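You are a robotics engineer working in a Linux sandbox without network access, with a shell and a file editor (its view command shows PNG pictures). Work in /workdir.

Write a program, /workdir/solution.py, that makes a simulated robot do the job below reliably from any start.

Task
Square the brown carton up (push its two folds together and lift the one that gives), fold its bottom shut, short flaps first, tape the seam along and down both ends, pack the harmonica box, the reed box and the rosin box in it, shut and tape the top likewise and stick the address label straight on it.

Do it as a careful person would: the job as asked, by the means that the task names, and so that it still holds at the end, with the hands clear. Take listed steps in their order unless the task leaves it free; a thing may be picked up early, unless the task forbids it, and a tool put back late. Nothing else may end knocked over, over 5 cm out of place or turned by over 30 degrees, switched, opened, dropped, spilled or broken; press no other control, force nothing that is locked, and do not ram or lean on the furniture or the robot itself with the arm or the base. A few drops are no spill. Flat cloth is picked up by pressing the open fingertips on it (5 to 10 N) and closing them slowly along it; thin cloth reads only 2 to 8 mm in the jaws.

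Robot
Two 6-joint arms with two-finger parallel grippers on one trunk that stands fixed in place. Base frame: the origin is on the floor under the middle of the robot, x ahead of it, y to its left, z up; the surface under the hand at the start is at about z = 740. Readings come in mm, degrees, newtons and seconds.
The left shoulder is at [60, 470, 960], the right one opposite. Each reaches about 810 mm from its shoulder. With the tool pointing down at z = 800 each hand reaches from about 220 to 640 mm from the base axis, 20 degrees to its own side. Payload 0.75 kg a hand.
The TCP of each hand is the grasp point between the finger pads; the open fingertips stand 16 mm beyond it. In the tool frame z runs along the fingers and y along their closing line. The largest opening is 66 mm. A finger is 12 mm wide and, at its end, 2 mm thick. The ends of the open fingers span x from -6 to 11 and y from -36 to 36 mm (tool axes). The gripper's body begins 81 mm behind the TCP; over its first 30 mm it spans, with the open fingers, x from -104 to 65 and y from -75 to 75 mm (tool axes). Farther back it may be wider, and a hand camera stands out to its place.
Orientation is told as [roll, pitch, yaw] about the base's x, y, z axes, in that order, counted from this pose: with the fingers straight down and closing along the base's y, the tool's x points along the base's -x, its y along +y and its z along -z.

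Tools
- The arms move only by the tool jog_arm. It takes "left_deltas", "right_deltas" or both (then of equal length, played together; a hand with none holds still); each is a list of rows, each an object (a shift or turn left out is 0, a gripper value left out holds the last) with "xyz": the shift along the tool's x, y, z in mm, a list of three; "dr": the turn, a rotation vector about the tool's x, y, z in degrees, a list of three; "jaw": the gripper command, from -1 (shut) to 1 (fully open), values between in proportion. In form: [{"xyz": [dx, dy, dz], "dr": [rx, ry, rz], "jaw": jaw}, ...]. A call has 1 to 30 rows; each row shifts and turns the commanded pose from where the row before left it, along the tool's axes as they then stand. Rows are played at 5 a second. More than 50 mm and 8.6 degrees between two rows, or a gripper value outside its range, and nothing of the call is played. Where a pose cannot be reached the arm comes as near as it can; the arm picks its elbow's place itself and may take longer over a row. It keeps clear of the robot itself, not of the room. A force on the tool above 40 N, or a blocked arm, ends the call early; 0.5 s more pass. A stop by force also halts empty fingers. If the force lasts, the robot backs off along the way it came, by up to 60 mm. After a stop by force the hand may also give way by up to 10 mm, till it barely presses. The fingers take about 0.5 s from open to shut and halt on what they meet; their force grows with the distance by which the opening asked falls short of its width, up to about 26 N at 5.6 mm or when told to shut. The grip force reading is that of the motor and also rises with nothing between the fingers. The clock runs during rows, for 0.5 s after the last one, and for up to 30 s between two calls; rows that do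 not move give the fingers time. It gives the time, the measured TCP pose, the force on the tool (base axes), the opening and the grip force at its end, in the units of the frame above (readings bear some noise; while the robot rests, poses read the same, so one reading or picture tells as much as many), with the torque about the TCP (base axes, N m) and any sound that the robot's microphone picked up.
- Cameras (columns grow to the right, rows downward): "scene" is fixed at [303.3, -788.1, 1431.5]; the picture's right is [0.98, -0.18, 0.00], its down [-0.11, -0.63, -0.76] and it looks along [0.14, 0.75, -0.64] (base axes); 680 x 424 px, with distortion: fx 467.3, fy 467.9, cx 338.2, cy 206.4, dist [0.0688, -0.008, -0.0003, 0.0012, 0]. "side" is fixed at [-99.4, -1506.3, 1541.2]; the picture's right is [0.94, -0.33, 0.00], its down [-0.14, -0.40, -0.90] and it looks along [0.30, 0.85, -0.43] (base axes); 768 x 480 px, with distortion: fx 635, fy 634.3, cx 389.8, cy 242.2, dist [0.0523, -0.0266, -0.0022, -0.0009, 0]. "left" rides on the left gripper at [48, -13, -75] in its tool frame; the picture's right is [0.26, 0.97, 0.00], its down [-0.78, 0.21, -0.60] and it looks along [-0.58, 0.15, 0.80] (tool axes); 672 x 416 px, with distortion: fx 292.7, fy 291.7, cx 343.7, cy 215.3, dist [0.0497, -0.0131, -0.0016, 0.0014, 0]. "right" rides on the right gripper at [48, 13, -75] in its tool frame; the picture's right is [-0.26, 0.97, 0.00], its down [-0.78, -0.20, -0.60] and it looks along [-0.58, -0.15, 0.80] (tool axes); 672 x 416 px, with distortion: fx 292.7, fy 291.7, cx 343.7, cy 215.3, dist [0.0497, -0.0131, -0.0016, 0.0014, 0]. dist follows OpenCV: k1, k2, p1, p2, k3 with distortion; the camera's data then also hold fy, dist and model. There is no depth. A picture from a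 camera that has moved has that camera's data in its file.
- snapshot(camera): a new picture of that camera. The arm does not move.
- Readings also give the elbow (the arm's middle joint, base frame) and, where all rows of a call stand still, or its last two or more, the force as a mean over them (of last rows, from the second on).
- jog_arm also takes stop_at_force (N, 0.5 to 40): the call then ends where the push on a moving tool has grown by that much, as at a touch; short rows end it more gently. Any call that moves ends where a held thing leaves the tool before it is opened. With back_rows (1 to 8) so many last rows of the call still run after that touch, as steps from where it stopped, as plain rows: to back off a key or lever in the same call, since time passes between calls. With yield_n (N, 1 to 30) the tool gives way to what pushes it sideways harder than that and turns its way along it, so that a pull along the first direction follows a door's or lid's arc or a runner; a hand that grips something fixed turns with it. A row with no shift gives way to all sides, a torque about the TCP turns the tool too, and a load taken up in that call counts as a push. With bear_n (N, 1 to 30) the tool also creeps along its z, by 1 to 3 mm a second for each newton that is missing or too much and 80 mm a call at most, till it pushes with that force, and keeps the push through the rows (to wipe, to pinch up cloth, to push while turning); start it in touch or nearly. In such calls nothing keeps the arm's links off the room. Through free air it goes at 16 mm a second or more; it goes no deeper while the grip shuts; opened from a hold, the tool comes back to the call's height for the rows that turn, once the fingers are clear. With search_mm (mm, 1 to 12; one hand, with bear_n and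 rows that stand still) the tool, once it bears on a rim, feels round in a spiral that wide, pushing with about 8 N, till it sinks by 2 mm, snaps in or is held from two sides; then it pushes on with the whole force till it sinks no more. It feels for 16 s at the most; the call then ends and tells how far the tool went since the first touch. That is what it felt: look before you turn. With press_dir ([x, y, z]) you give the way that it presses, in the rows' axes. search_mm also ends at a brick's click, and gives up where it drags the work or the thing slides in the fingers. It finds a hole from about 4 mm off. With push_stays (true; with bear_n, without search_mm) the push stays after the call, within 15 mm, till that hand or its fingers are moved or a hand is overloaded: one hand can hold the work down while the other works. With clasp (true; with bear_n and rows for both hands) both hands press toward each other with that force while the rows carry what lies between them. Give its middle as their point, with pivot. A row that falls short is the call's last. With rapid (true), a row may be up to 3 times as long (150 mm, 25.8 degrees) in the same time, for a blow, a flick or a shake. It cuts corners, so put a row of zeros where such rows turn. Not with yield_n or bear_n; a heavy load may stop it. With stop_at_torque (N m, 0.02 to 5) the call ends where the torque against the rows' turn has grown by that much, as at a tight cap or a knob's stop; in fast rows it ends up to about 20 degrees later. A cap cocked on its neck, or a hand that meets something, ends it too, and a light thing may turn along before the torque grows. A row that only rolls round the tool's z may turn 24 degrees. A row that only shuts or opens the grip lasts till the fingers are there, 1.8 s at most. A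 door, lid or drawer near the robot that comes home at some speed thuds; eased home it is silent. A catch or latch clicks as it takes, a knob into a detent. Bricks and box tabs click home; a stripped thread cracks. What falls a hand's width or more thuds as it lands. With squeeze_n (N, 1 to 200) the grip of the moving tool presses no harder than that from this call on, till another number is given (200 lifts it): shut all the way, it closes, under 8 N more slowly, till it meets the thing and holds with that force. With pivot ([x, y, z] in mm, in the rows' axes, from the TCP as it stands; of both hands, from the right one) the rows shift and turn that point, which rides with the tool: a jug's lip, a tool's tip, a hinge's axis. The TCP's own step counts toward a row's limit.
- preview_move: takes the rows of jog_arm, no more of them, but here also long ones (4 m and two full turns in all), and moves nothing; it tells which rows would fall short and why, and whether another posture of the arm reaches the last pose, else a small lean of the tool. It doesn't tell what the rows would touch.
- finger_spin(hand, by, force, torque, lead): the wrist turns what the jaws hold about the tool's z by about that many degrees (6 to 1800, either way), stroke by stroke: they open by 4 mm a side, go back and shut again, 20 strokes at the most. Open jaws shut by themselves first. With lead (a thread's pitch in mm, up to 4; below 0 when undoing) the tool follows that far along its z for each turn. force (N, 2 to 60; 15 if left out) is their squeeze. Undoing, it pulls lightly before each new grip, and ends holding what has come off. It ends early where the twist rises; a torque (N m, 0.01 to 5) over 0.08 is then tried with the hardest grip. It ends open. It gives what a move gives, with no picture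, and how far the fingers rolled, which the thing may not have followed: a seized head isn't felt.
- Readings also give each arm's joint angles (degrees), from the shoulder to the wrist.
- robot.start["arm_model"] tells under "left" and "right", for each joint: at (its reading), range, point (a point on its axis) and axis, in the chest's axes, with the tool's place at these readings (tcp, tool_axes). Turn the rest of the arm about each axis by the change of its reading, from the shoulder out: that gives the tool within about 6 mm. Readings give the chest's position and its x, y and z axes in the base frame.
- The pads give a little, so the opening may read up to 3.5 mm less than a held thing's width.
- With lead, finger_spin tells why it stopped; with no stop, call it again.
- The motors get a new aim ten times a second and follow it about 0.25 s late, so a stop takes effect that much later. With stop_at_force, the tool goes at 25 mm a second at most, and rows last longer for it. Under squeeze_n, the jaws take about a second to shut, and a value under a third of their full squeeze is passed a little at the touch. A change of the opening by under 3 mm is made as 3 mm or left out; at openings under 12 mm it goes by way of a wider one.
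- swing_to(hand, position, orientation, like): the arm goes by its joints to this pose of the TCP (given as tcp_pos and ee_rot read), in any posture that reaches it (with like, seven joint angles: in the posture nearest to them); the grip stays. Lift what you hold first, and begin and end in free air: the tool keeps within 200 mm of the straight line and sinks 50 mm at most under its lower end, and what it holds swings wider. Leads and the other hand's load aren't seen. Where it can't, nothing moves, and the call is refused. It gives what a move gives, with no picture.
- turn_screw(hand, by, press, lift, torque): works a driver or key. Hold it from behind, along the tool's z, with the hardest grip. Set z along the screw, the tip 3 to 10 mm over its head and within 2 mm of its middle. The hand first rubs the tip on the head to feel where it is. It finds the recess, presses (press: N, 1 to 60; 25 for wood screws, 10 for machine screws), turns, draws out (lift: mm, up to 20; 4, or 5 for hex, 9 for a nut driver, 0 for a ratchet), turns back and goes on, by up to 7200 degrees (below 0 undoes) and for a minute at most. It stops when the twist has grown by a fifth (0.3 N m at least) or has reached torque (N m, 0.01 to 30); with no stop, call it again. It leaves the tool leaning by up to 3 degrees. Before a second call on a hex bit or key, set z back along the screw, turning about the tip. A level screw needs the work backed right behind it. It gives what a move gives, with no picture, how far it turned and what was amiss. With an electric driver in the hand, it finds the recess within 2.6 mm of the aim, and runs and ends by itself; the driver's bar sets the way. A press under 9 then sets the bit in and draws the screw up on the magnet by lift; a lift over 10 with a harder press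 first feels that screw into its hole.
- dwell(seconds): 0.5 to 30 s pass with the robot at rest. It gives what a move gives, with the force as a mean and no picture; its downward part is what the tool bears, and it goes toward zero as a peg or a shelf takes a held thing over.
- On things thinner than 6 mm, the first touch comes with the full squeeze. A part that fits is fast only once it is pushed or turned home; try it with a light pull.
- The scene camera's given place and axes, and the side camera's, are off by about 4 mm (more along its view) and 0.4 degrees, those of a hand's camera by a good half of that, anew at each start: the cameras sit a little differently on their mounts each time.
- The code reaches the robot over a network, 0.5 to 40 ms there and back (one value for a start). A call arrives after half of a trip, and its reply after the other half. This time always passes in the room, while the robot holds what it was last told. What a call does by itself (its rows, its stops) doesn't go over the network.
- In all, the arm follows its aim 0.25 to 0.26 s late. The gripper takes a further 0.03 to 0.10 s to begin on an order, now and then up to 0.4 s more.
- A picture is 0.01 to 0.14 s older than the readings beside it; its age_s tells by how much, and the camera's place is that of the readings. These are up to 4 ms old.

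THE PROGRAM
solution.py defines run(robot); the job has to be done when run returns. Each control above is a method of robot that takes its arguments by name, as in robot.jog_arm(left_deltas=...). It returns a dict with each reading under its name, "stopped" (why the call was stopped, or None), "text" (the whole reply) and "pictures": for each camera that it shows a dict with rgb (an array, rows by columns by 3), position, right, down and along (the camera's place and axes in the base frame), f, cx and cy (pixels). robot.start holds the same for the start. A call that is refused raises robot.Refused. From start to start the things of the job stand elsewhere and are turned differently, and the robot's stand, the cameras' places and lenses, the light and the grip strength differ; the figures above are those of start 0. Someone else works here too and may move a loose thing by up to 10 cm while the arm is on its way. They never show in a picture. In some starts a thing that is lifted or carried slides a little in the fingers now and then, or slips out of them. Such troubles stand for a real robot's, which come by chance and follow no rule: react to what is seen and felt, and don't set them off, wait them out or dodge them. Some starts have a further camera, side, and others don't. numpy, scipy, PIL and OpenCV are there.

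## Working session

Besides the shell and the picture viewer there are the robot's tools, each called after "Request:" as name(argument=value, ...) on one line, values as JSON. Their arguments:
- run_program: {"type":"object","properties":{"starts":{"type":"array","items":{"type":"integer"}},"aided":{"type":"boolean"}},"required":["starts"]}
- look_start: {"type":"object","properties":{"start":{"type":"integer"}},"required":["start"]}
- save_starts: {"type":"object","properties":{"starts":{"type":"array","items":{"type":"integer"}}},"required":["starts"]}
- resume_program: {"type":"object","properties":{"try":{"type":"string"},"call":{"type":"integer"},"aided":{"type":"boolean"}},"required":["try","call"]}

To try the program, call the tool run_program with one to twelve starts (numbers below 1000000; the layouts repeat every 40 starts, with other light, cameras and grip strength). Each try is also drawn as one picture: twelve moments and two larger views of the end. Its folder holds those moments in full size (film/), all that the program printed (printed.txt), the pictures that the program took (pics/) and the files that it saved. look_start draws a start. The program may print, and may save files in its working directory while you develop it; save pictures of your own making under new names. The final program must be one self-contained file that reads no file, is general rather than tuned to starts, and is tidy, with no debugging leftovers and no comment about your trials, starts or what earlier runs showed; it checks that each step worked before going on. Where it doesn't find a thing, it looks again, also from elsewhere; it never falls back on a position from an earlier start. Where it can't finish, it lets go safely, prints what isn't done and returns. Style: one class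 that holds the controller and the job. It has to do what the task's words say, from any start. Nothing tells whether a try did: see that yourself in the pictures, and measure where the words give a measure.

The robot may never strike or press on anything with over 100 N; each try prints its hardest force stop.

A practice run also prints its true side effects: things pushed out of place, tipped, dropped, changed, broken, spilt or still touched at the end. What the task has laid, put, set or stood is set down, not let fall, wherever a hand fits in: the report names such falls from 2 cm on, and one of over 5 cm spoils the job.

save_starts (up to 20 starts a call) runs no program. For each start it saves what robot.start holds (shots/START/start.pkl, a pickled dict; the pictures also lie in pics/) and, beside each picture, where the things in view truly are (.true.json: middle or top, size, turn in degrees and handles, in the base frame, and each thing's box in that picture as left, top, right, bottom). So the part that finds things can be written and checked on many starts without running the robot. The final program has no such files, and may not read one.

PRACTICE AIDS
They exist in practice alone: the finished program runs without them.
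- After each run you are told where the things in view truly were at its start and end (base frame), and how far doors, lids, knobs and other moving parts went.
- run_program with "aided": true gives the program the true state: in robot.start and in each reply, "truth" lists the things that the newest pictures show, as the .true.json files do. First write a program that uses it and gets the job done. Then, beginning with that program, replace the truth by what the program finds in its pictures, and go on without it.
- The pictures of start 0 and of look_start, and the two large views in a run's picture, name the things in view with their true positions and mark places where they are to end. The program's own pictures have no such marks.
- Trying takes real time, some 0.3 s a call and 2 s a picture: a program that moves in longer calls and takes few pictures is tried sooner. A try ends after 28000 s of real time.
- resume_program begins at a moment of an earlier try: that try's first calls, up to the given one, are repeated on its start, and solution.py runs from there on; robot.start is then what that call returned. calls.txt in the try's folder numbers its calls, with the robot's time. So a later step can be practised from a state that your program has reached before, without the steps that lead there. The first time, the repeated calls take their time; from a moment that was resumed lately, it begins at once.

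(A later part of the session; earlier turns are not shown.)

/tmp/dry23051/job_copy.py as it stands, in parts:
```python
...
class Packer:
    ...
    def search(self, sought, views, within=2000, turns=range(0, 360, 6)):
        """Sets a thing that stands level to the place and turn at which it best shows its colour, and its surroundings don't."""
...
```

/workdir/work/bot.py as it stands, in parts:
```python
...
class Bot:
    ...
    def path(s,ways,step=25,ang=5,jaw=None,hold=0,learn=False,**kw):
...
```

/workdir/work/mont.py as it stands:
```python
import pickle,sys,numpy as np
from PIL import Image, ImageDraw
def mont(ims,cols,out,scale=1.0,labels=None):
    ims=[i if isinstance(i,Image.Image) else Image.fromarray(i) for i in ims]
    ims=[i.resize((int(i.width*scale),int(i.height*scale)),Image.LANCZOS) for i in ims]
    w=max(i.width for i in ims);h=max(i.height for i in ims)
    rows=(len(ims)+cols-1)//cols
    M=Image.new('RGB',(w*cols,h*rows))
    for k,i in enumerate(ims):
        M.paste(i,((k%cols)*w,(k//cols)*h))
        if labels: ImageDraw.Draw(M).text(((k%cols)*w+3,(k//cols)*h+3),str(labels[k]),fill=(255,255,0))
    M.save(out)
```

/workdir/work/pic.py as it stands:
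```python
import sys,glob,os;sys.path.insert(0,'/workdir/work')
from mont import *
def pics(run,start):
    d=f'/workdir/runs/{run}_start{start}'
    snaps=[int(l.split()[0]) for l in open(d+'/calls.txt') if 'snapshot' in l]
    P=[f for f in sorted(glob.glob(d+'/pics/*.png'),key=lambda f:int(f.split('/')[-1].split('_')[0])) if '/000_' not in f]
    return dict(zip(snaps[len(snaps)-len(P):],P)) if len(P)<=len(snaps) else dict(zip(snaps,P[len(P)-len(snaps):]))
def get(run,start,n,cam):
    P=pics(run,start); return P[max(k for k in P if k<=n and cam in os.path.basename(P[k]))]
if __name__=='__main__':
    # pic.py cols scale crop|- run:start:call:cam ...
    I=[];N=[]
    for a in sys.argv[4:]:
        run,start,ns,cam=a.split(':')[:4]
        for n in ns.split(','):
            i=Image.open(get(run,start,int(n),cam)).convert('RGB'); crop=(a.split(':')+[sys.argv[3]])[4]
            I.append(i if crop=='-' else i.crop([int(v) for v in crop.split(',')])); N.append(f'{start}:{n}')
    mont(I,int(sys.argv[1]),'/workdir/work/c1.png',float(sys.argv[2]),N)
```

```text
truly, at the start (base frame, mm): brown carton middle [490.0, -165.0, 742.0], turned -90.0 degrees; harmonica box middle [390.0, 198.0, 755.0], turned 37.0 degrees; brown carton inside top [445.0, -165.0, 828.0], turned -90.0 degrees; reed box middle [483.0, 76.0, 753.0], turned 9.0 degrees; rosin box middle [496.0, 236.0, 754.0], turned 71.0 degrees; address label middle [620.0, 70.0, 815.0], turned -90.0 degrees; brown carton left bottom flap middle [400.0, -130.0, 749.0], turned to 0.0 degrees (shut 90.0, open 0.0); brown carton front bottom flap middle [396.0, -165.0, 742.0], turned to 0.0 degrees (shut 90.0, open 0.0); brown carton left wall middle [490.0, -130.0, 749.0], turned to 2.0 degrees (shut 90.0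, open 0.0); brown carton back bottom flap middle [396.0, -335.0, 752.0], turned to 0.0 degrees (shut 90.0, open 0.0); brown carton right bottom flap middle [400.0, -370.0, 745.0], turned to -0.0 degrees (shut 90.0, open 0.0); brown carton back wall middle [490.0, -335.0, 752.0], turned to 178.0 degrees (shut 90.0, open 0.0); brown carton left top flap middle [580.0, -130.0, 749.0], turned to 0.0 degrees (shut 90.0, open 0.0); brown carton front top flap middle [584.0, -165.0, 742.0], turned to 0.0 degrees (shut 90.0, open 0.0); label feeder middle [646.0, 70.0, 777.0], turned -90.0 degrees; brown carton right wall middle [490.0, -370.0, 745.0], turned to 2.0 degrees (shut 90.0, open 0.0)
truly, at the end (base frame, mm): brown carton middle [299.0, -179.0, 876.0], turned -51.0 degrees; harmonica box middle [448.0, 330.0, 755.0], turned -179.0 degrees; brown carton inside top [367.0, -124.0, 921.0], turned -51.0 degrees; reed box middle [328.0, 304.0, 753.0], turned 0.0 degrees; rosin box middle [496.0, 236.0, 754.0], turned 71.0 degrees; address label middle [620.0, 70.0, 815.0], turned -90.0 degrees; brown carton right bottom flap middle [419.0, -187.0, 923.0], turned to 90.0 degrees (shut 90.0, open 0.0); brown carton right wall middle [445.0, -222.0, 876.0], turned to 87.9 degrees (shut 90.0, open 0.0); brown carton front bottom flap middle [333.0, -152.0, 927.0], turned to 90.2 degrees (shut 90.0, open 0.0); blue tape gun middle [519.0, -603.0, 769.0], turned 11.0 degrees; brown carton right top flap middle [445.0, -222.0, 787.0], turned to 0.0 degrees (shut 90.0, open 0.0); brown carton back bottom flap middle [405.0, -102.0, 927.0], turned to 90.3 degrees (shut 90.0, open 0.0); brown carton front top flap middle [300.0, -178.0, 783.0], turned to 1.1 degrees (shut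 90.0, open 0.0); brown carton left bottom flap middle [318.0, -66.0, 923.0], turned to 90.0 degrees (shut 90.0, open 0.0)
truly, parts that move: brown carton left bottom flap turns from 90 (shut) to 0 (open) degrees: 0 at the start, 0 to 150.8 on the way, 90 at the end; brown carton front bottom flap turns from 90 (shut) to 0 (open) degrees: 0 at the start, 0 to 90.3 on the way, 90.2 at the end; brown carton left wall turns from 90 (shut) to 0 (open) degrees: 2 at the start, 2 to 135 on the way, 87.9 at the end; brown carton back bottom flap turns from 90 (shut) to 0 (open) degrees: 0 at the start, -4.4 to 90.3 on the way, 90.3 at the end; brown carton right bottom flap turns from 90 (shut) to 0 (open) degrees: -0 at the start, -0 to 147.6 on the way, 90 at the end; brown carton back wall turns from 90 (shut) to 0 (open) degrees: 178 at the start, 45 to 178 on the way, 92.1 at the end; brown carton left top flap turns from 90 (shut) to 0 (open) degrees: 0 at the start, 0 to 0 on the way, -0 at the end; brown carton front top flap turns from 90 (shut) to 0 (open) degrees: 0 at the start, -1 to 2.2 on the way, 1.1 at the end
Couldn't tape the bottom: a pose is out of reach.
Couldn't tape the bottom: a pose is out of reach.
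Couldn't tape the bottom: a pose is out of reach.
Couldn't tape the bottom: a move was stopped: stopped in row 11 (right hand): the held thing left the tool; the commanded pose is now the measured one.
Giving up, as it didn't manage to tape the bottom. Not done: tape the bottom, turn the carton over, pack the reed box, pack the harmonica box, pack the rosin box, fold the short top flaps, tape the top, lay the label on, press the label down.

start 13: the program ran to its end; ended at 1433 s after 787 calls; force stops 0; side effects: none; picture: runs/058_start13/film.png
truly, at the start (base frame, mm): brown carton middle [449.0, -222.0, 742.0], turned -77.0 degrees; harmonica box middle [491.0, 194.0, 755.0], turned -170.0 degrees; brown carton inside top [405.0, -233.0, 828.0], turned -77.0 degrees; reed box middle [360.0, 1.0, 753.0], turned -39.0 degrees; rosin box middle [331.0, 104.0, 754.0], turned 59.0 degrees; address label middle [564.0, 47.0, 815.0], turned -75.0 degrees; brown carton left bottom flap middle [353.0, -209.0, 749.0], turned to 0.0 degrees (shut 90.0, open 0.0); brown carton front bottom flap middle [357.0, -244.0, 742.0], turned to 0.0 degrees (shut 90.0, open 0.0); label feeder middle [590.0, 54.0, 777.0], turned -75.0 degrees; brown carton left wall middle [440.0, -188.0, 749.0], turned to 2.0 degrees (shut 90.0, open 0.0); brown carton back bottom flap middle [397.0, -409.0, 752.0], turned to 0.0 degrees (shut 90.0, open 0.0); brown carton left top flap middle [528.0, -167.0, 749.0], turned to 0.0 degrees (shut 90.0, open 0.0); brown carton back wall middle [488.0, -387.0, 752.0], turned to 178.0 degrees (shut 90.0, open 0.0); brown carton front top flap middle [540.0, -200.0, 742.0], turned to 0.0 degrees (shut 90.0, open 0.0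); brown carton right bottom flap middle [409.0, -443.0, 745.0], turned to -0.0 degrees (shut 90.0, open 0.0); brown carton back top flap middle [580.0, -366.0, 752.0], turned to 0.0 degrees (shut 90.0, open 0.0)
truly, at the end (base frame, mm): brown carton middle [430.0, -127.0, 792.0], turned -50.0 degrees; address label middle [395.0, -152.0, 845.0], turned -137.0 degrees; brown carton right top flap middle [415.0, -243.0, 837.0], turned to 92.3 degrees (shut 90.0, open 0.0); brown carton back top flap middle [330.0, -211.0, 843.0], turned to 90.2 degrees (shut 90.0, open 0.0); brown carton right wall middle [442.0, -276.0, 792.0], turned to 90.4 degrees (shut 90.0, open 0.0); brown carton back wall middle [297.0, -238.0, 792.0], turned to 89.6 degrees (shut 90.0, open 0.0); blue tape gun middle [488.0, -606.0, 769.0], turned 31.0 degrees; brown carton front top flap middle [397.0, -155.0, 843.0], turned to 90.3 degrees (shut 90.0, open 0.0); brown carton left top flap middle [312.0, -123.0, 839.0], turned to 90.0 degrees (shut 90.0, open 0.0)
truly, parts that move: brown carton left bottom flap turns from 90 (shut) to 0 (open) degrees: 0 at the start, 0 to 151.1 on the way, 89.7 at the end; brown carton front bottom flap turns from 90 (shut) to 0 (open) degrees: 0 at the start, -0.5 to 90.3 on the way, 90 at the end; brown carton left wall turns from 90 (shut) to 0 (open) degrees: 2 at the start, 2 to 135 on the way, 90.4 at the end; brown carton back bottom flap turns from 90 (shut) to 0 (open) degrees: 0 at the start, -3.7 to 90.3 on the way, 90 at the end; brown carton left top flap turns from 90 (shut) to 0 (open) degrees: 0 at the start, 0 to 135.6 on the way, 90 at the end; brown carton back wall turns from 90 (shut) to 0 (open) degrees: 178 at the start,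 45 to 178 on the way, 89.6 at the end; brown carton front top flap turns from 90 (shut) to 0 (open) degrees: 0 at the start, -0.6 to 90.4 on the way, 90.3 at the end; brown carton right bottom flap turns from 90 (shut) to 0 (open) degrees: -0 at the start, -0 to 146.6 on the way, 89.7 at the end

start 16: the program ran to its end; ended at 951 s after 570 calls; force stops 0; side effects: none; picture: runs/058_start16/film.png
truly, at the start (base frame, mm): brown carton middle [443.0, -233.0, 742.0], turned -91.0 degrees; harmonica box middle [403.0, 53.0, 755.0], turned -132.0 degrees; brown carton inside top [398.0, -232.0, 828.0], turned -91.0 degrees; reed box middle [507.0, -40.0, 753.0], turned -87.0 degrees; rosin box middle [458.0, 254.0, 754.0], turned -41.0 degrees; address label middle [623.0, 144.0, 815.0], turned -108.0 degrees; brown carton left bottom flap middle [354.0, -196.0, 749.0], turned to 0.0 degrees (shut 90.0, open 0.0); brown carton front bottom flap middle [349.0, -231.0, 742.0], turned to 0.0 degrees (shut 90.0, open 0.0); brown carton left wall middle [444.0, -198.0, 749.0], turned to 2.0 degrees (shut 90.0, open 0.0); brown carton left top flap middle [534.0, -200.0, 749.0], turned to 0.0 degrees (shut 90.0, open 0.0); brown carton back bottom flap middle [346.0, -401.0, 752.0], turned to 0.0 degrees (shut 90.0, open 0.0); brown carton front top flap middle [537.0, -235.0, 742.0], turned to 0.0 degrees (shut 90.0, open 0.0); brown carton back wall middle [439.0, -403.0, 752.0], turned to 178.0 degrees (shut 90.0, open 0.0); brown carton right bottom flap middle [349.0, -436.0, 745.0], turned to -0.0 degrees (shut 90.0, open 0.0); brown carton right wall middle [439.0, -438.0, 745.0], turned to 2.0 degrees (shut 90.0, open 0.0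); brown carton back top flap middle [533.0, -405.0, 752.0], turned to 0.0 degrees (shut 90.0, open 0.0)
truly, at the end (base frame, mm): brown carton middle [314.0, -172.0, 876.0], turned -48.0 degrees; harmonica box middle [573.0, 280.0, 755.0], turned 0.0 degrees; brown carton inside top [378.0, -113.0, 921.0], turned -48.0 degrees; reed box middle [331.0, 306.0, 753.0], turned -1.0 degrees; rosin box middle [427.0, 309.0, 754.0], turned 1.0 degrees; address label middle [623.0, 144.0, 815.0], turned -108.0 degrees; brown carton right bottom flap middle [434.0, -173.0, 923.0], turned to 90.0 degrees (shut 90.0, open 0.0); brown carton right wall middle [462.0, -206.0, 876.0], turned to 87.8 degrees (shut 90.0, open 0.0); brown carton front bottom flap middle [346.0, -143.0, 927.0], turned to 90.2 degrees (shut 90.0, open 0.0); blue tape gun middle [528.0, -645.0, 786.0], turned 21.0 degrees; brown carton right top flap middle [462.0, -206.0, 787.0], turned to 0.0 degrees (shut 90.0, open 0.0); brown carton back bottom flap middle [414.0, -89.0, 927.0], turned to 90.2 degrees (shut 90.0, open 0.0); brown carton front top flap middle [315.0, -171.0, 783.0], turned to 2.1 degrees (shut 90.0, open 0.0); brown carton left bottom flap middle [326.0, -58.0, 923.0], turned to 90.0 degrees (shut 90.0, open 0.0)
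truly, parts that move: brown carton left bottom flap turns from 90 (shut) to 0 (open) degrees: 0 at the start, 0 to 150.8 on the way, 90 at the end; brown carton front bottom flap turns from 90 (shut) to 0 (open) degrees: 0 at the start, 0 to 90.3 on the way, 90.2 at the end; brown carton left wall turns from 90 (shut) to 0 (open) degrees: 2 at the start, 2 to 135 on the way, 87.8 at the end; brown carton left top flap turns from 90 (shut) to 0 (open) degrees: 0 at the start, 0 to 0 on the way, -0 at the end; brown carton back bottom flap turns from 90 (shut) to 0 (open) degrees: 0 at the start, -3.1 to 90.3 on the way, 90.2 at the end; brown carton front top flap turns from 90 (shut) to 0 (open) degrees: 0 at the start, -1.3 to 3.2 on the way, 2.1 at the end; brown carton back wall turns from 90 (shut) to 0 (open) degrees: 178 at the start, 45 to 178 on the way, 92.2 at the end; brown carton right bottom flap turns from 90 (shut) to 0 (open) degrees: -0 at the start, -0 to 148.5 on the way, 90 at the end
Couldn't tape the bottom: a pose is out of reach.
Couldn't recover: the gun has slipped from the right hand.
Couldn't recover: a move was stopped: stopped in row 1 (right hand): the held thing left the tool; the commanded pose is now the measured one.
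Couldn't recover: the gun isn't found.
Couldn't recover: the gun isn't found.
Couldn't recover: the gun isn't found.
Couldn't recover: the gun isn't found.
Couldn't recover: the gun isn't found.
Couldn't recover: the gun isn't found.
Couldn't recover: the gun isn't found.
Couldn't recover: the gun isn't found.
Couldn't recover: the gun isn't found.
Couldn't recover: the gun isn't found.
Giving up, as it didn't manage to recover. Not done: tape the bottom, turn the carton over, pack the reed box, pack the harmonica box, pack the rosin box, fold the short top flaps, tape the top, lay the label on, press the label down.

start 25: the program ran to its end; ended at 1525 s after 861 calls; force stops 0; side effects: none; picture: runs/058_start25/film.png
truly, at the start (base frame, mm): brown carton middle [376.0, -179.0, 742.0], turned -92.0 degrees; harmonica box middle [299.0, 127.0, 755.0], turned 42.0 degrees; brown carton inside top [332.0, -177.0, 828.0], turned -92.0 degrees; reed box middle [388.0, 274.0, 753.0], turned -95.0 degrees; rosin box middle [302.0, 17.0, 754.0], turned 106.0 degrees; address label middle [453.0, 75.0, 815.0], turned -98.0 degrees; label feeder middle [479.0, 71.0, 777.0], turned -98.0 degrees; brown carton left wall middle [378.0, -144.0, 749.0], turned to 2.0 degrees (shut 90.0, open 0.0); brown carton left bottom flap middle [288.0, -140.0, 749.0], turned to 0.0 degrees (shut 90.0, open 0.0); brown carton front bottom flap middle [283.0, -175.0, 742.0], turned to 0.0 degrees (shut 90.0, open 0.0); brown carton left top flap middle [468.0, -147.0, 749.0], turned to 0.0 degrees (shut 90.0, open 0.0); brown carton front top flap middle [470.0, -182.0, 742.0], turned to 0.0 degrees (shut 90.0, open 0.0); brown carton back wall middle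 [370.0, -348.0, 752.0], turned to 178.0 degrees (shut 90.0, open 0.0); brown carton back bottom flap middle [276.0, -345.0, 752.0], turned to 0.0 degrees (shut 90.0, open 0.0); brown carton back top flap middle [464.0, -352.0, 752.0], turned to 0.0 degrees (shut 90.0, open 0.0); brown carton right wall middle [369.0, -384.0, 745.0], turned to 2.0 degrees (shut 90.0, open 0.0)
truly, at the end (base frame, mm): brown carton middle [451.0, -48.0, 792.0], turned -43.0 degrees; address label middle [360.0, -145.0, 845.0], turned -130.0 degrees; blue tape gun middle [413.0, -613.0, 769.0], turned 10.0 degrees; brown carton right top flap middle [450.0, -166.0, 839.0], turned to 90.0 degrees (shut 90.0, open 0.0); brown carton back top flap middle [364.0, -145.0, 843.0], turned to 90.2 degrees (shut 90.0, open 0.0); brown carton back wall middle [335.0, -176.0, 792.0], turned to 91.2 degrees (shut 90.0, open 0.0); brown carton right wall middle [482.0, -196.0, 792.0], turned to 88.8 degrees (shut 90.0, open 0.0)
truly, parts that move: brown carton left wall turns from 90 (shut) to 0 (open) degrees: 2 at the start, 2 to 135 on the way, 88.8 at the end; brown carton left bottom flap turns from 90 (shut) to 0 (open) degrees: 0 at the start, 0 to 148.2 on the way, 89.7 at the end; brown carton front bottom flap turns from 90 (shut) to 0 (open) degrees: 0 at the start, 0 to 90.3 on the way, 90 at the end; brown carton left top flap turns from 90 (shut) to 0 (open) degrees: 0 at the start, 0 to 148.9 on the way, 90 at the end; brown carton front top flap turns from 90 (shut) to 0 (open) degrees: 0 at the start, -0.8 to 90.3 on the way, 90.2 at the end; brown carton back wall turns from 90 (shut) to 0 (open) degrees: 178 at the start, 45 to 178 on the way, 91.2 at the end; brown carton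 back bottom flap turns from 90 (shut) to 0 (open) degrees: 0 at the start, -4.4 to 90.3 on the way, 90 at the end; brown carton back top flap turns from 90 (shut) to 0 (open) degrees: 0 at the start, -0.3 to 90.3 on the way, 90.2 at the end
Couldn't put the harmonica box aside: the harmonica box has moved.
Couldn't tape the top: a move was stopped: stopped in row 14 (right hand): the held thing left the tool; the commanded pose is now the measured one.

start 26: the program ran to its end; ended at 1808 s after 959 calls; force stops 0; side effects: post gun is still touched; picture: runs/058_start26/film.png
truly, at the start (base frame, mm): brown carton middle [410.0, -207.0, 742.0], turned -94.0 degrees; harmonica box middle [298.0, 41.0, 755.0], turned -80.0 degrees; brown carton inside top [365.0, -205.0, 828.0], turned -94.0 degrees; reed box middle [372.0, 31.0, 753.0], turned -87.0 degrees; rosin box middle [323.0, 176.0, 754.0], turned -80.0 degrees; address label middle [477.0, 113.0, 815.0], turned -98.0 degrees; brown carton left wall middle [412.0, -172.0, 749.0], turned to 2.0 degrees (shut 90.0, open 0.0); brown carton left bottom flap middle [322.0, -167.0, 749.0], turned to 0.0 degrees (shut 90.0, open 0.0); brown carton front bottom flap middle [316.0, -202.0, 742.0], turned to 0.0 degrees (shut 90.0, open 0.0); brown carton left top flap middle [502.0, -178.0, 749.0], turned to 0.0 degrees (shut 90.0, open 0.0); brown carton front top flap middle [503.0, -213.0, 742.0], turned to 0.0 degrees (shut 90.0, open 0.0); brown carton back wall middle [399.0, -377.0, 752.0], turned to 178.0 degrees (shut 90.0, open 0.0); brown carton back bottom flap middle [305.0, -371.0, 752.0], turned to 0.0 degrees (shut 90.0, open 0.0); label feeder middle [503.0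, 109.0, 777.0], turned -98.0 degrees; brown carton right bottom flap middle [307.0, -406.0, 745.0], turned to -0.0 degrees (shut 90.0, open 0.0); brown carton right wall middle [397.0, -412.0, 745.0], turned to 2.0 degrees (shut 90.0, open 0.0)
truly, at the end (base frame, mm): brown carton middle [448.0, -65.0, 792.0], turned -47.0 degrees; address label middle [477.0, 113.0, 815.0], turned -98.0 degrees; blue tape gun middle [332.0, -483.0, 1060.0], turned 177.0 degrees; brown carton right top flap middle [438.0, -183.0, 838.0], turned to 91.4 degrees (shut 90.0, open 0.0); brown carton back top flap middle [354.0, -155.0, 843.0], turned to 90.3 degrees (shut 90.0, open 0.0); brown carton right wall middle [467.0, -215.0, 792.0], turned to 89.1 degrees (shut 90.0, open 0.0); brown carton back wall middle [322.0, -185.0, 792.0], turned to 90.9 degrees (shut 90.0, open 0.0)
truly, parts that move: brown carton left wall turns from 90 (shut) to 0 (open) degrees: 2 at the start, 2 to 135 on the way, 89.1 at the end; brown carton left bottom flap turns from 90 (shut) to 0 (open) degrees: 0 at the start, 0 to 150.2 on the way, 89.7 at the end; brown carton front bottom flap turns from 90 (shut) to 0 (open) degrees: 0 at the start, 0 to 90.3 on the way, 90 at the end; brown carton left top flap turns from 90 (shut) to 0 (open) degrees: 0 at the start, 0 to 151.8 on the way, 92.3 at the end; brown carton front top flap turns from 90 (shut) to 0 (open) degrees: 0 at the start, -1.6 to 90.4 on the way, 90.4 at the end; brown carton back wall turns from 90 (shut) to 0 (open) degrees: 178 at the start, 45 to 178 on the way, 90.9 at the end; brown carton back bottom flap turns from 90 (shut) to 0 (open) degrees: 0 at the start, -4 to 90.3 on the way, 90 at the end; brown carton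 right bottom flap turns from 90 (shut) to 0 (open) degrees: -0 at the start, -0 to 150.9 on the way, 89.7 at the end
Couldn't tape the bottom: the tape is missing at the left end.
Couldn't tape the bottom: the tape is missing at the left end.
Couldn't tape the top: the tape is missing at the left end.
Couldn't tape the top: there is no room or reach for the next move.
Couldn't recover: there is no room or reach for the next move.
Couldn't recover: there is no room or reach for the next move.
Couldn't recover: there is no room or reach for the next move.
Couldn't recover: there is no room or reach for the next move.
Couldn't recover: there is no room or reach for the next move.
Couldn't recover: there is no room or reach for the next move.
Couldn't recover: there is no room or reach for the next move.
Couldn't recover: there is no room or reach for the next move.
Couldn't recover: there is no room or reach for the next move.
Giving up, as it didn't manage to recover. Not done: tape the top, lay the label on, press the label down.
```

```bash
cd /workdir; for s in 0 2 4 5 8 11 12 13 16 25 26; do echo "--- $s"; grep -h "in_hand gun\|TROUBLE\|NO RIP\|STOP" runs/058_start$s/log.txt | sed 's/  */ /g; s/in_hand gun //; s/truth.*tilt.:/T/' | cut -c1-140 | uniq -c | head -9; done
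```

```text
--- 0
      1  case35 shift [ 1.9 0.7 -4.4] turn [-0.8 8.7 1.4] fit [ 513.4 -275.6 1024.6] tilt 99.3 pitch 80.1 T 98}
      1  TROUBLE the tape is missing at the left end
      1  case44 shift [ 1.9 0.6 -3.7] turn [-0.8 9.4 1.4] fit [ 515. -274.2 1025.9] tilt 99.8 pitch 79.6 T 98}
      1  case72 shift [ 1.2 3.7 -3.9] turn [-1.2 9.6 1.1] fit [ 531.8 -271.3 938.7] tilt 99.8 pitch 79.7 T 98}
--- 2
      1  case29 shift [ 0.2 1.6 -3.5] turn [-0.4 9.9 1.5] fit [ 523.8 -276.2 1028.3] tilt 100.1 pitch 79.2 T 98}
      1  case55 shift [ 4.4 -0.3 -8.4] turn [-0. 12.4 1.6] fit [ 526.9 -275.7 941.9] tilt 102.9 pitch 76.5 T 101}
      1  TROUBLE the tape is missing at the left end
      1  case64 shift [ 0.4 -0.7 -1.5] turn [-0.5 2.4 1.7] fit [ 523.4 -278.7 945.4] tilt 92.9 pitch 84.9 T 91}
--- 4
      1  case29 shift [ 3.5 2.7 -3.4] turn [-0.7 2.3 1.8] fit [ 534.2 -266.3 1019.6] tilt 92.4 pitch 85.7 T 91}
      1  case55 shift [ 2.3 2.6 -1.6] turn [-1.3 1.5 3.5] fit [ 530.9 -273.8 943.3] tilt 92.1 pitch 84.0 T 93}
--- 5
      1  case27 shift [-0.7 0. -1.6] turn [-0.6 10.1 1.7] fit [ 517.3 -275.7 1026.7] tilt 99.8 pitch 79.5 T 98}
      1  TROUBLE a pose is out of reach
      1  case35 shift [-0.7 -0.5 -1.7] turn [-0.8 10.2 1.1] fit [ 517.1 -277.1 1027.3] tilt 99.9 pitch 79.6 T 97}
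      1  TROUBLE a pose is out of reach
      1  case43 shift [-0.6 -0.5 -2.1] turn [-0.7 9.7 1.9] fit [ 520.4 -276.7 1024.7] tilt 99.4 pitch 79.7 T 97}
      1  TROUBLE a pose is out of reach
      1  case51 shift [-1.5 1.8 -1.6] turn [-0.3 10.2 1.5] fit [ 521.2 -279. 1025.4] tilt 100.0 pitch 79.4 T 98}
      1  TROUBLE a pose is out of reach
--- 8
      1  case27 shift [ 1.1 0.4 -4.1] turn [-0.9 8.9 0.9] fit [ 553.4 -257.4 1017.8] tilt 98.5 pitch 81.2 T 97}
      1  TROUBLE a pose is out of reach
      1  case35 shift [ 0.3 1.8 -3.1] turn [-1.4 8.2 0.8] fit [ 558.4 -259.7 1024.4] tilt 98.5 pitch 81.1 T 96}
      1  TROUBLE a pose is out of reach
      1  case43 shift [ 1. -1.6 -3.8] turn [-1. 9.1 1.2] fit [ 555.5 -255.8 1021.4] tilt 98.7 pitch 80.7 T 97}
      1  TROUBLE a pose is out of reach
      1  case51 shift [ 0.8 0.4 -3.6] turn [-1.4 8.7 0.9] fit [ 554.9 -256.5 1023.8] tilt 98.7 pitch 80.9 T 97}
      1  TROUBLE a pose is out of reach
--- 11
      1  case27 shift [ 1.3 1. -1.8] turn [0.3 4. 1.6] fit [ 504.2 -285.9 1026.4] tilt 94.4 pitch 84.2 T 95}
      1  TROUBLE the tape is missing at the left end
      1  case36 shift [ 0.2 1.3 -1.9] turn [0.8 3.3 1.5] fit [ 508.5 -281.9 1025.6] tilt 93.9 pitch 84.5 T 94}
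      1  TROUBLE the tape is missing at the left end
      1  case45 shift [ 0.8 1.9 -1.4] turn [0.4 3.2 1.4] fit [ 509.6 -285.7 1026.4] tilt 93.8 pitch 84.7 T 94}
      1  TROUBLE the tape is missing at the left end
      1  case54 shift [ 1.3 0.1 -3.9] turn [0.3 7.7 1.3] fit [ 509.2 -284. 1022.1] tilt 97.6 pitch 81.7 T 97}
      1  TROUBLE a pose is out of reach
--- 12
      1  case23 shift [ 0.8 2.5 -7.7] turn [-0.5 9.3 1.4] fit [ 507.5 -284. 1026.3] tilt 100.0 pitch 79.3 T 98}
      1  TROUBLE a pose is out of reach
      1  case31 shift [ 0.4 3.1 -3.2] turn [-0.5 8.5 1.7] fit [ 502.4 -292.6 1031. ] tilt 99.2 pitch 79.7 T 96}
      1  TROUBLE a pose is out of reach
      1  case39 shift [ 2.2 0.8 -8.3] turn [-0.6 11. 1.4] fit [ 503.7 -285.3 1025.9] tilt 101.6 pitch 77.8 T 99}
      1  TROUBLE a pose is out of reach
      1  STOP #521 stopped in row 11 (right hand): the held thing left the tool; the commanded pose is now the measured one
      1  TROUBLE a move was stopped: stopped in row 11 (right hand): the held thing left the tool; the commanded pose is now the measured one
--- 13
      1  case27 shift [ 1.3 0.7 -2.5] turn [-0.4 3.3 1.8] fit [ 495.6 -287.3 1031. ] tilt 94.3 pitch 84.1 T 94}
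      1  case53 shift [ 1.3 0.4 -3.8] turn [ 0.3 10. 1.6] fit [ 530.9 -274.8 939.4] tilt 100.0 pitch 79.2 T 98}
--- 16
      1  case25 shift [ 1.7 3.5 -2.7] turn [-0.6 9.6 1.5] fit [ 521. -268.6 1024. ] tilt 99.9 pitch 79.5 T 97}
      1  NO RIP
      1  case27 shift [ 1.2 2.1 -1.2] turn [-1. 10.1 1.1] fit [ 513.2 -270.4 1026.8] tilt 90.8 pitch 88.4 T 87}
      1  TROUBLE a pose is out of reach
      1  TROUBLE the gun has slipped from the right hand
      1  STOP #359 stopped in row 1 (right hand): the held thing left the tool; the commanded pose is now the measured one
      1  TROUBLE a move was stopped: stopped in row 1 (right hand): the held thing left the tool; the commanded pose is now the measured one
     10  TROUBLE the gun isn't found
--- 25
      1  TROUBLE the harmonica box has moved
      1  case29 shift [-0.3 4.3 -1.9] turn [-1.1 6.8 0.3] fit [ 519.9 -269.4 1028.4] tilt 97.3 pitch 82.4 T 97}
      1  STOP #641 stopped in row 14 (right hand): the held thing left the tool; the commanded pose is now the measured one
      1  TROUBLE a move was stopped: stopped in row 14 (right hand): the held thing left the tool; the commanded pose is now the measured one
      1  case62 shift [ 1.5 1.3 -2. ] turn [-0.8 7.8 1.1] fit [ 553. -252. 943.7] tilt 98.3 pitch 81.1 T 98}
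--- 26
      1  case25 shift [ 4.2 2.3 -2.9] turn [-0. -0.8 1.7] fit [ 502.3 -275.7 1023. ] tilt 89.5 pitch 85.8 T 90}
      1  TROUBLE the tape is missing at the left end
      1  case34 shift [ 3.6 1.4 -2.9] turn [ 0. -0.9 1.5] fit [ 501. -275.8 1021.8] tilt 89.4 pitch 86.5 T 90}
      1  TROUBLE the tape is missing at the left end
      1  case43 shift [ 3.8 2. -1.6] turn [ 0.6 -1.2 1.2] fit [ 504.9 -280.2 1025.9] tilt 89.3 pitch 86.3 T 90}
      1  case69 shift [ 3.3 0.3 -1.8] turn [ 0.4 -1. 1.6] fit [ 528.9 -273.7 941.4] tilt 89.9 pitch 85.9 T 90}
      1  TROUBLE the tape is missing at the left end
      1  case78 shift [ 3.5 2.5 -1.9] turn [ 0.6 -0.6 1.4] fit [ 528.3 -276.5 940.9] tilt 89.9 pitch 85.7 T 90}
     10  TROUBLE there is no room or reach for the next move
```

```bash
cd /workdir; work/sec 058 5 "s1[0-9].*tape the bottom" 230 | head -32
```

```text
== s11 #304 t=602 11:49 tape the bottom
 case22/2 carton upturn (376,-126,-51) [39.2 90.4 39.9 90.9] err [-2.2 1.8 -0.5] [ 0. -0. -1. -1.] a0.89 tilt 90 
near #313 L p[ 333 -54 1044] e[ 0 -1 1] F[-4 7 -3] g65.9 R p[ 396 -195 950] e[ 2 7 10] F[3 6 6] g0 | [319, -176, 876] -48 90 bbf=39 btf=0 fbf=85 ftf=2 lbf=90 lw=87 rbf=90 rw=87
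 case23/2 carton upturn (383,-118,-48) [85.1 90.4 39.9 90.9] err [-0. -0.3 -1.4] [ 3. -0. -3. -1.] a0.84 tilt 90 
both #318 L p[333 -58 947] e[ 10 -11 40] F[ 1 2 18] g65.9 R p[ 394 -200 946] e[0 3 6] F[1 1 4] g0 | [316, -178, 876] -48 90 bbf=90 fbf=90 ftf=3 lbf=90 lw=88 rbf=90 rw=88
 case24/2 carton upturn (380,-120,-48) [90.3 90.3 90.3 90.9] err [ 0.5 0.5 -1.5] [-0. -0. -0. -1.] a0.86 tilt 90 
 case25/3 gun (428,-682,15) err [-2.8 2.6 0.9] a0.69 tilt 0 
 case26/3 gun (428,-682,15) err [-2.4 1.8 1.2] a0.65 tilt 0 
lifted #338 L p[332 -58 947] e[ 10 -11 40] F[ 2 0 20] g65.9 R p[ 395 -705 875] e[ 2 1 -1] F[ 0 0 -10] g22 | [316, -178, 876] -48 90 bbf=90 btf=0 fbf=90 ftf=3 lbf=90 lw=88 rbf=90 ('blue ', [429, -680, 875], 16, 6)
 taping score 14.141007175974647
 case27 in_hand gun shift [-0.7 0. -1.6] turn [-0.6 10.1 1.7] fit [ 517.3 -275.7 1026.7] tilt 99.8 pitch 79.5 truth {'centre': [516, -277, 1027], 'yaw': 20, 'tilt': 98}
 case28/2 carton upturn (380,-120,-48) [90.3 90.4 90.3 90.9] err [ 0.4 0.6 -1.5] [-0. -0. -0. -1.] a0.86 tilt 90 
on #351 L p[332 -58 947] e[ 10 -11 40] F[ 3 -2 23] g65.9 R p[ 491 -237 1062] e[ 10 -16 3] F[ 7 -3 -4] g22 | [316, -178, 876] -48 90 bbf=90 btf=0 fbf=90 lbf=90 lw=88 rbf=90 rw=88 ('blue ', [496, -257, 1025], -79, 88)
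 roller [133.6 0.3 -45.7] heard 1 {'rip'}
half #354 L p[332 -58 947] e[ 10 -11 40] F[ 3 -3 21] g65.9 R p[ 394 -120 1125] e[ 3 -2 17] F[-2 -6 1] g22 | [316, -178, 876] -48 90 bbf=90 btf=0 fbf=90 lbf=90 lw=88 rbf=90 rw=88 ('blue ', [400, -144, 1089], -61, 88)
 roller [ 8.7 1.8 15.4] heard 5 {'rip'}
 TROUBLE a pose is out of reach
== s13 #381 t=730 11:52 tape the bottom
 case30/2 carton upturn (381,-119,-48) [90.3 90.4 90.3 90.9] err [ 0.2 0.1 -1.5] [-13. -0. -9. -1.] a0.83 tilt 90 BAD
near #390 L p[ 336 -50 1046] e[ 0 -2 3] F[-1 1 2] g65.9 R p[ 406 -192 949] e[-2 -1 0] F[-4 -3 0] g0 | [317, -177, 876] -48 90 bbf=90 btf=0 fbf=90 ftf=2 lbf=90 lw=88 rbf=90 rw=88
 case31/2 carton upturn (381,-119,-48) [90.3 90.4 90.3 90.9] err [-0.1 0.1 -1.6] [-2. -0. -9. -1.] a0.84 tilt 90 BAD
both #395 L p[326 -57 947] e[ 5 -10 40] F[-1 2 20] g65.9 R p[ 407 -192 950] e[-1 -1 1] F[-2 -3 1] g0 | [317, -177, 876] -48 90 bbf=90 fbf=90 ftf=2 lbf=90 lw=88 rbf=90 rw=88
 case32/2 carton upturn (381,-119,-48) [90.3 90.4 90.3 90.9] err [ 0.1 -0.4 -1.2] [-0. -0. -0. -1.] a0.83 tilt 90 
 case33/3 gun (430,-686,16) err [-2.8 2.7 0.7] a0.64 tilt 0 
 case34/3 gun (430,-686,16) err [-2.6 2.1 0.9] a0.66 tilt 0 
lifted #414 L p[326 -57 947] e[ 5 -10 40] F[ 0 3 22] g65.9 R p[ 394 -710 875] e[-2 1 -1] F[ 1 1 -9] g22 | [317, -177, 876] -48 90 bbf=90 fbf=90 lbf=90 lw=88 rbf=90 rw=88 ('blue ', [428, -684, 875], 17, 6)
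 taping score 14.102181785355606
 case35 in_hand gun shift [-0.7 -0.5 -1.7] turn [-0.8 10.2 1.1] fit [ 517.1 -277.1 1027.3] tilt 99.9 pitch 79.6 truth {'centre': [516, -278, 1027], 'yaw': 25, 'tilt': 97}
 case36/2 carton upturn (381,-119,-48) [90.3 90.4 90.3 90.9] err [-0. -0.5 -1.4] [-0. -0. -0. -1.] a0.84 tilt 90 
on #427 L p[325 -57 947] e[ 5 -10 40] F[-2 3 22] g65.9 R p[ 493 -235 1059] e[ 10 -15 0] F[11 1 -1] g22 | [317, -177, 876] -48 90 bbf=90 fbf=90 lbf=90 lw=88 rbf=90 rw=88 ('blue ', [497, -256, 1022], -80, 88)
 roller [132. 1.5 -48.1] heard 1 {'rip'}
```

```bash
cd /workdir; for s in 0 2 4 11 13 25 26; do echo "--- $s"; grep -h "  tape \|^== .*tape the\|SOUND" runs/058_start$s/log.txt | sed 's/  */ /g; s/\[ /[/g; s/\.[0-9 ]//g' | cut -c1-60 | tr '\n' '|' | sed 's/|==/\n==/g' | cut -c1-330; echo; done
```

```text
--- 0
== s12 #377 t=705 11:51 tape the bottom| SOUND #435 heard: snap| tape left [77 77] [43 44]| tape left [4949] [49 49]
== s14 #464 t=854 11:55 tape the bottom| SOUND #522 heard: snap| tape left [77 77] [43 44]| tape left [71 71] [49 50]| tape right [73 74] [42 43]| tape right [73 74] [50 52]
== s24 #792 t=1482 12:10 tape the top| SOUND #851 heard: snap| tape left [74 76] [42 44]| tape left [61 62] [46 47]| tape right [75 75] [42 43]| tape right [57 58] [48 49]|

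--- 2
== s11 #313 t=619 11:49 tape the bottom| SOUND #373 heard: snap| tape left [75 76] [41 43]| tape left [68 69] [48 50]| tape right [72 72] [42 43]| tape right [6868] [49 50]
== s20 #620 t=1190 12:02 tape the top| SOUND #679 heard: snap| tape left [73 75] [4243]| tape left [45 46] [47 50]
== s22 #708 t=1340 12:07 tape the top| SOUND #767 heard: snap| tape left [73 75] [42 43]| tape left [60 61] [4849]| tape right [74 75] [42 43]| tape right [55 56] [47 47]|

--- 4
== s12 #312 t=607 11:49 tape the bottom| SOUND #372 heard: snap| tape left [77 78] [43 44]| tape left [75 76] [49 50]| tape right [71 72] [41 42]| tape right [65 66] [50 51]
== s21 #616 t=1171 12:01 tape the top| SOUND #676 heard: snap| tape left [75 77] [42 45]| tape left [62 64] [4951]| tape right [73 74] [41 42]| tape right [58 59] [48 48]|

--- 11
== s10 #291 t=588 11:49 tape the bottom| SOUND #349 heard: snap| tape left [75 76] [41 43]| tape left [44 44] [45 46]
== s12 #380 t=748 11:53 tape the bottom| SOUND #437 heard: snap| tape left [76 76] [42 43]| tape left [44 45] [45 46]
== s14 #468 t=905 11:57 tape the bottom| SOUND #527 heard: snap| tape left [76 77] [42 43]| tape left [44 45] [46 46]
== s16 #558 t=1063 12:01 tape the bottom| SOUND #617 heard: snap|

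--- 13
== s12 #297 t=587 11:48 tape the bottom| SOUND #356 heard: snap| tape left [74 75] [42 43]| tape left [78 80] [48 49]| tape right [67 69] [42 43]| tape right [77 78] [51 52]
== s21 #600 t=1142 12:01 tape the top| tape left [75 76] [42 43]| tape left [55 56] [48 51]| tape right [74 75] [42 43]| tape right [56 58] [48 50]|

--- 25
== s13 #303 t=579 11:48 tape the bottom| SOUND #362 heard: snap| tape left [77 77] [42 44]| tape left [66 67] [49 50]| tape right [74 75] [42 43]| tape right [58 59] [50 51]
== s22 #608 t=1140 12:01 tape the top
== s24 #657 t=1205 12:03 tape the top| SOUND #718 heard: snap| tape left [75 77] [43 44]| tape left [62 62] [47 50]| tape right [72 73] [4242]| tape right [60 62] [49 50]|

--- 26
== s11 #277 t=553 11:48 tape the bottom| SOUND #335 heard: snap| tape left [75 76] [42 43]| tape left [48 49] [48 50]
== s13 #366 t=712 11:52 tape the bottom| SOUND #426 heard: snap| tape left [75 76] [42 44]| tape left [4951] [48 50]
== s15 #457 t=882 11:57 tape the bottom| SOUND #516 heard: snap| tape left [7676] [4344]| tape left [71 73] [48 50]| tape right [68 70] [42 43]| tape right [69 72] [51 52]
== s24 #765 t=1459 12:09 tape the top| SOUND #826 heard: snap| tape left [75 76] [43 45]| tape left [45 46] [46 48]
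== s26 #862 t=1632 12:14 tape the top| SOUND #921 heard: snap|
```

```bash
cd /workdir; grep -n "case3[0-9]\|snap\|tape " runs/058_start11/log.txt | head -5 | cut -c1-100; work/sec 058 11 "s10.*tape the bottom" 250 | tail -14; work/sec 058 4 "s12.*tape the bottom" 250 | grep -A1 "^on\|^half\|^second"
```

```text
112:== s10 #291 t=588 11:49 tape the bottom
134:     roller [ 9.   1.  14.5] heard 5 {'snap', 'rip'}
138:     roller [-127.     1.6  -45.3] heard 9 {'snap', 'rip'}
139:  SOUND #349 heard: snap
147:   tape left [75.4 76.2] [41.9 43.1]
 case27 in_hand gun shift [ 1.3 1. -1.8] turn [0.3 4. 1.6] fit [ 504.2 -285.9 1026.4] tilt 94.4 pitch 84.2 truth {'centre': [504, -283, 1027], 'yaw': 11, 'tilt': 95}
 case28/2 carton upturn (370,-125,-50) [90.3 90. 90.3 90. ] err [ 1. 1. -0.5] [-0. 0. -0. 0.] a0.67 tilt 90 
on #337 L p[321 -62 947] e[ 7 -11 40] F[ 1 2 22] g65.6 R p[ 476 -242 1062] e[ 10 -11 1] F[11 0 -2] g22.4 | [304, -181, 876] -50 90 bbf=90 btf=0 fbf=90 ftf=2 lbf=90 lw=90 rbf=90 rw=90 ('blue ', [486, -257, 1024], -47, 90)
 roller [129.7 2.2 -46.9] heard 1 {'rip'}
half #340 L p[321 -62 947] e[ 7 -11 40] F[ 2 -1 21] g65.6 R p[ 380 -128 1126] e[ 4 -2 16] F[-2 -6 3] g21.8 | [304, -181, 876] -50 90 bbf=90 btf=0 fbf=90 ftf=2 lbf=90 lw=90 rbf=90 rw=90 ('blue ', [392, -145, 1089], -42, 91)
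 roller [ 9. 1. 14.5] heard 5 {'snap', 'rip'}
second #348 L p[410 -67 945] e[ 2 -8 38] F[ 0 2 19] g0 R p[ 210 83 1006] e[-10 3 4] F[-2 9 -1] g21.8 | [305, -180, 876] -50 90 bbf=90 fbf=90 ftf=2 lbf=90 lw=90 rbf=90 rw=90 ('blue ', [233, 50, 994], -51, 89)
 roller [-127. 1.6 -45.3] heard 9 {'snap', 'rip'}
 SOUND #349 heard: snap
down #358 L p[428 -52 985] e[0 0 0] F[ 2 -2 -1] g0 R p[ 512 -627 771] e[ 3 -2 4] F[-4 3 2] g21.8 | [305, -180, 876] -50 90 bbf=90 fbf=90 lbf=90 lw=90 rbf=90 rw=90 ('blue ', [549, -601, 773], 10, 2)
 case29/4 carton upturn (371,-124,-50) [90.3 90.2 90.3 90. ] err [-0.2 -1.2 0.2] [ 0. -0. 2. 0.] a0.85 tilt 90 
 tape left [75.4 76.2] [41.9 43.1]
 tape left [44.2 44.7] [45.4 46.8]
 TROUBLE the tape is missing at the left end
on #359 L p[329 -60 947] e[ 7 -10 40] F[ 0 1 22] g66 R p[ 497 -229 1067] e[ 10 -15 4] F[12 0 -1] g22 | [324, -177, 876] -45 90 bbf=90 btf=0 fbf=90 lbf=90 lw=89 rbf=91 rw=89 ('blue ', [513, -243, 1028], -58, 89)
 roller [132.1 -0.2 -44.7] heard 1 {'rip'}
half #362 L p[329 -60 947] e[ 7 -10 40] F[ 1 1 21] g66 R p[ 388 -121 1124] e[ 0 -2 14] F[-2 -6 -6] g21.7 | [323, -177, 876] -45 90 bbf=90 btf=0 fbf=90 ftf=2 lbf=90 lw=89 rbf=91 ('blue ', [407, -139, 1088], -49, 90)
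 roller [ 5.4 -5.5 11. ] heard 6 {'rip'}
second #371 L p[417 -56 939] e[ 2 -9 35] F[-1 0 18] g0 R p[ 203 74 1013] e[-9 3 10] F[-2 3 -1] g22 | [323, -176, 876] -45 90 bbf=90 btf=0 fbf=90 lbf=90 lw=89 rbf=91 rw=89 ('blue ', [235, 43, 1004], -45, 91)
 roller [-126.3 1.9 -39.8] heard 10 {'rip'}
```

```bash
cd /workdir; grep -n "snapshot" runs/058_start11/calls.txt | awk '{print $1,$2,$3,$4,$5}' | sed 's/^[0-9]*://' | awk '$1>350 && $1<375' | tr '\n' ';'; sed -n '336,350p' runs/058_start11/calls.txt | cut -c1-150; for s in 0 2 4 13 25 26; do echo "-- $s"; grep "roller" runs/058_start$s/log.txt | sed 's/  */ /g; s/roller//; s/heard//' | tr '\n' '|' | cut -c1-600; echo; done
```

```text
358 715.7 s snapshot ;365 728.2 s snapshot ;368 735.8 s snapshot ;369 735.8 s snapshot ;370 735.9 s snapshot ;372 738.3 s snapshot ;336 649.3 s jog_arm
337 649.3 s snapshot
338 651.7 s jog_arm
339 658.0 s jog_arm
340 658.0 s snapshot
341 661.6 s jog_arm
342 663.1 s jog_arm
343 669.7 s jog_arm
344 673.2 s jog_arm
345 679.8 s jog_arm
346 686.4 s jog_arm
347 687.4 s jog_arm
348 687.4 s snapshot
349 692.7 s jog_arm
350 695.1 s jog_arm
-- 0
  [130.5 -0.6 -46.5]  1 {'rip'}|  [10.5 0.5 13.6]  5 {'rip'}|  [-127.2 -1. -45.7]  10 {'rip'}|  [128.9 -2. -47.4]  1 {'rip'}|  [ 7.1 -1.3 14.5]  6 {'rip'}|  [-127.4 -3.5 -45.8]  11 {'rip'}|  [128.8 -0.4 -48.3]  3 {'rip', 'snap'}|  [ 7.7 -1.8 15.6]  9 {'rip', 'snap'}|  [-128.6 -3.7 -49.1]  15 {'rip', 'snap'}|

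-- 2
  [130.4 -1.5 -47.5]  1 {'rip'}|  [ 8.7 -1.9 14.1]  4 {'rip'}|  [-127. 0.9 -45. ]  9 {'rip'}|  [129.8 1.5 -49.4]  1 {'rip'}|  [ 7. 3.5 15. ]  8 {'rip', 'snap'}|  [-128.4 2.1 -49.4]  12 {'rip', 'snap'}|  [125.7 -1.2 -48.5]  1 {'rip'}|  [ 6.2 -1. 14.5]  5 {'rip'}|  [-126.6 -3.8 -46.6]  10 {'rip'}|

-- 4
  [132.1 -0.2 -44.7]  1 {'rip'}|  [ 5.4 -5.5 11. ]  6 {'rip'}|  [-126.3 1.9 -39.8]  10 {'rip'}|  [134.1 1. -49.6]  1 {'rip'}|  [ 9.3 -1.2 12.4]  5 {'rip'}|  [-124.5 2.2 -48.4]  9 {'rip'}|

-- 13
  [129.7 0.2 -46.5]  1 {'rip'}|  [ 7. -2.2 11.7]  5 {'rip'}|  [-125.9 2.1 -46.6]  9 {'rip'}|  [131.4 -1.3 -50.9]  3 {'rip', 'snap'}|  [ 8.3 -0.4 14. ]  10 {'rip', 'snap'}|  [-125.8 -2. -50.3]  15 {'rip', 'snap'}|

-- 25
  [131. -0.1 -48.9]  0 set()|  [12.3 3.1 15.4]  5 {'rip'}|  [-129. 2.1 -52.1]  10 {'rip'}|  [130.8 -1.5 -49.9]  1 {'rip'}|  [12.8 0.3 16.4]  7 {'snap', 'rip'}|  [-128.5 0.2 -47.6]  16 {'snap', 'rip'}|

-- 26
  [134.3 0.4 -46.3]  1 {'rip'}|  [ 8.8 -0.3 11.9]  5 {'rip'}|  [-127.2 3.9 -43.6]  10 {'rip'}|  [135.6 0.6 -48.8]  1 {'rip'}|  [ 7.4 1.7 12. ]  5 {'rip'}|  [-124.8 3.4 -45.9]  8 {'rip'}|  [136. -0.5 -48.4]  1 {'rip'}|  [12. 0.9 11.5]  5 {'rip'}|  [-124.7 4.7 -43.7]  10 {'rip'}|  [134.1 -1.1 -48.4]  1 {'rip'}|  [ 8.1 -0. 13.2]  5 {'rip'}|  [-125.9 2.4 -47. ]  8 {'rip'}|  [135.1 -0.8 -48.5]  1 {'rip'}|  [12. -0.2 13.2]  5 {'rip'}|  [-126.1 2.8 -46. ]  12 {'rip', 'snap'}|
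```

```bash
cd /workdir/work; for s in 11 26 0 2 4; do echo $s $(awk '/snapshot/{printf "%s ",$1}' ../runs/058_start$s/calls.txt | tr ' ' '\n' | awk -v s=$s 'BEGIN{a[11]=349;a[26]=335;a[0]=435;a[2]=679;a[4]=372} $1>a[s] && $1<a[s]+32' | tr '\n' ' '); done; python3 pic.py 3 0.75 - 058:11:372:left 058:11:460:left 058:26:358:left 058:0:459:left 058:2:703:left 058:4:396:left
```

```text
11 358 365 368 369 370 372 376 378 379 380
26 344 351 354 355 356 358 362 364 365 366
0 443 450 452 453 454 456 460 462 463 464
2 687 694 696 697 698 700 704 706 707 708
4 380 387 389 390 391 393 395 399 400
```

View /workdir/work/c1.png

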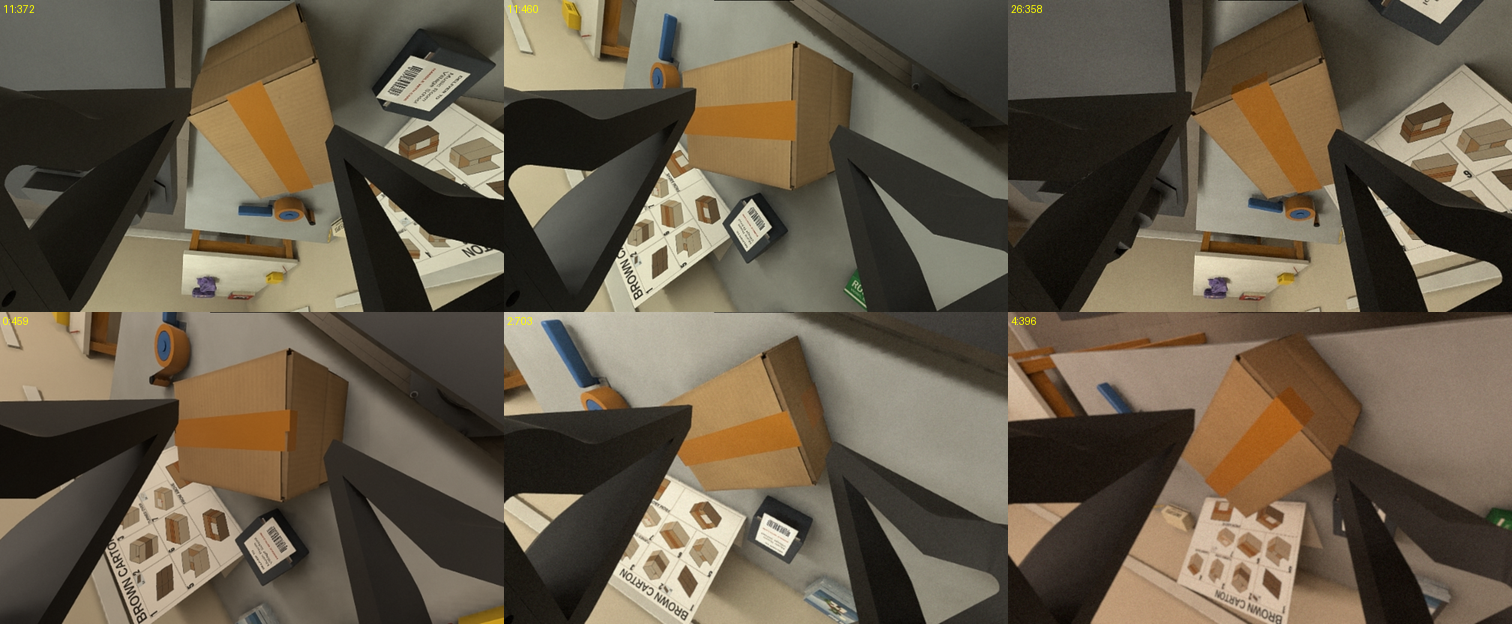

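```bash
cd /workdir/work; python3 - <<'EOF'
import re,sys
sys.path.insert(0,'.')
from pic import *
I=[];N=[]
for s,tag in ((0,'tape the top'),(13,'tape the top'),(25,'tape the top'),(4,'tape the top'),(13,'tape the bottom'),(25,'tape the bottom')):
    L=[l for l in open(f'/workdir/runs/058_start{s}/log.txt') if l.startswith('== ')]
    k=max(i for i,l in enumerate(L) if tag in l); n=int(re.search(r'#(\d+)',L[k+1]).group(1))
    I.append(Image.open(get('058',s,n,'right')).convert('RGB').crop((130,0,600,416))); N.append(f'{s} {tag}')
mont(I,3,'c1.png',1.0,N)
EOF
```

```text
(no output)
```

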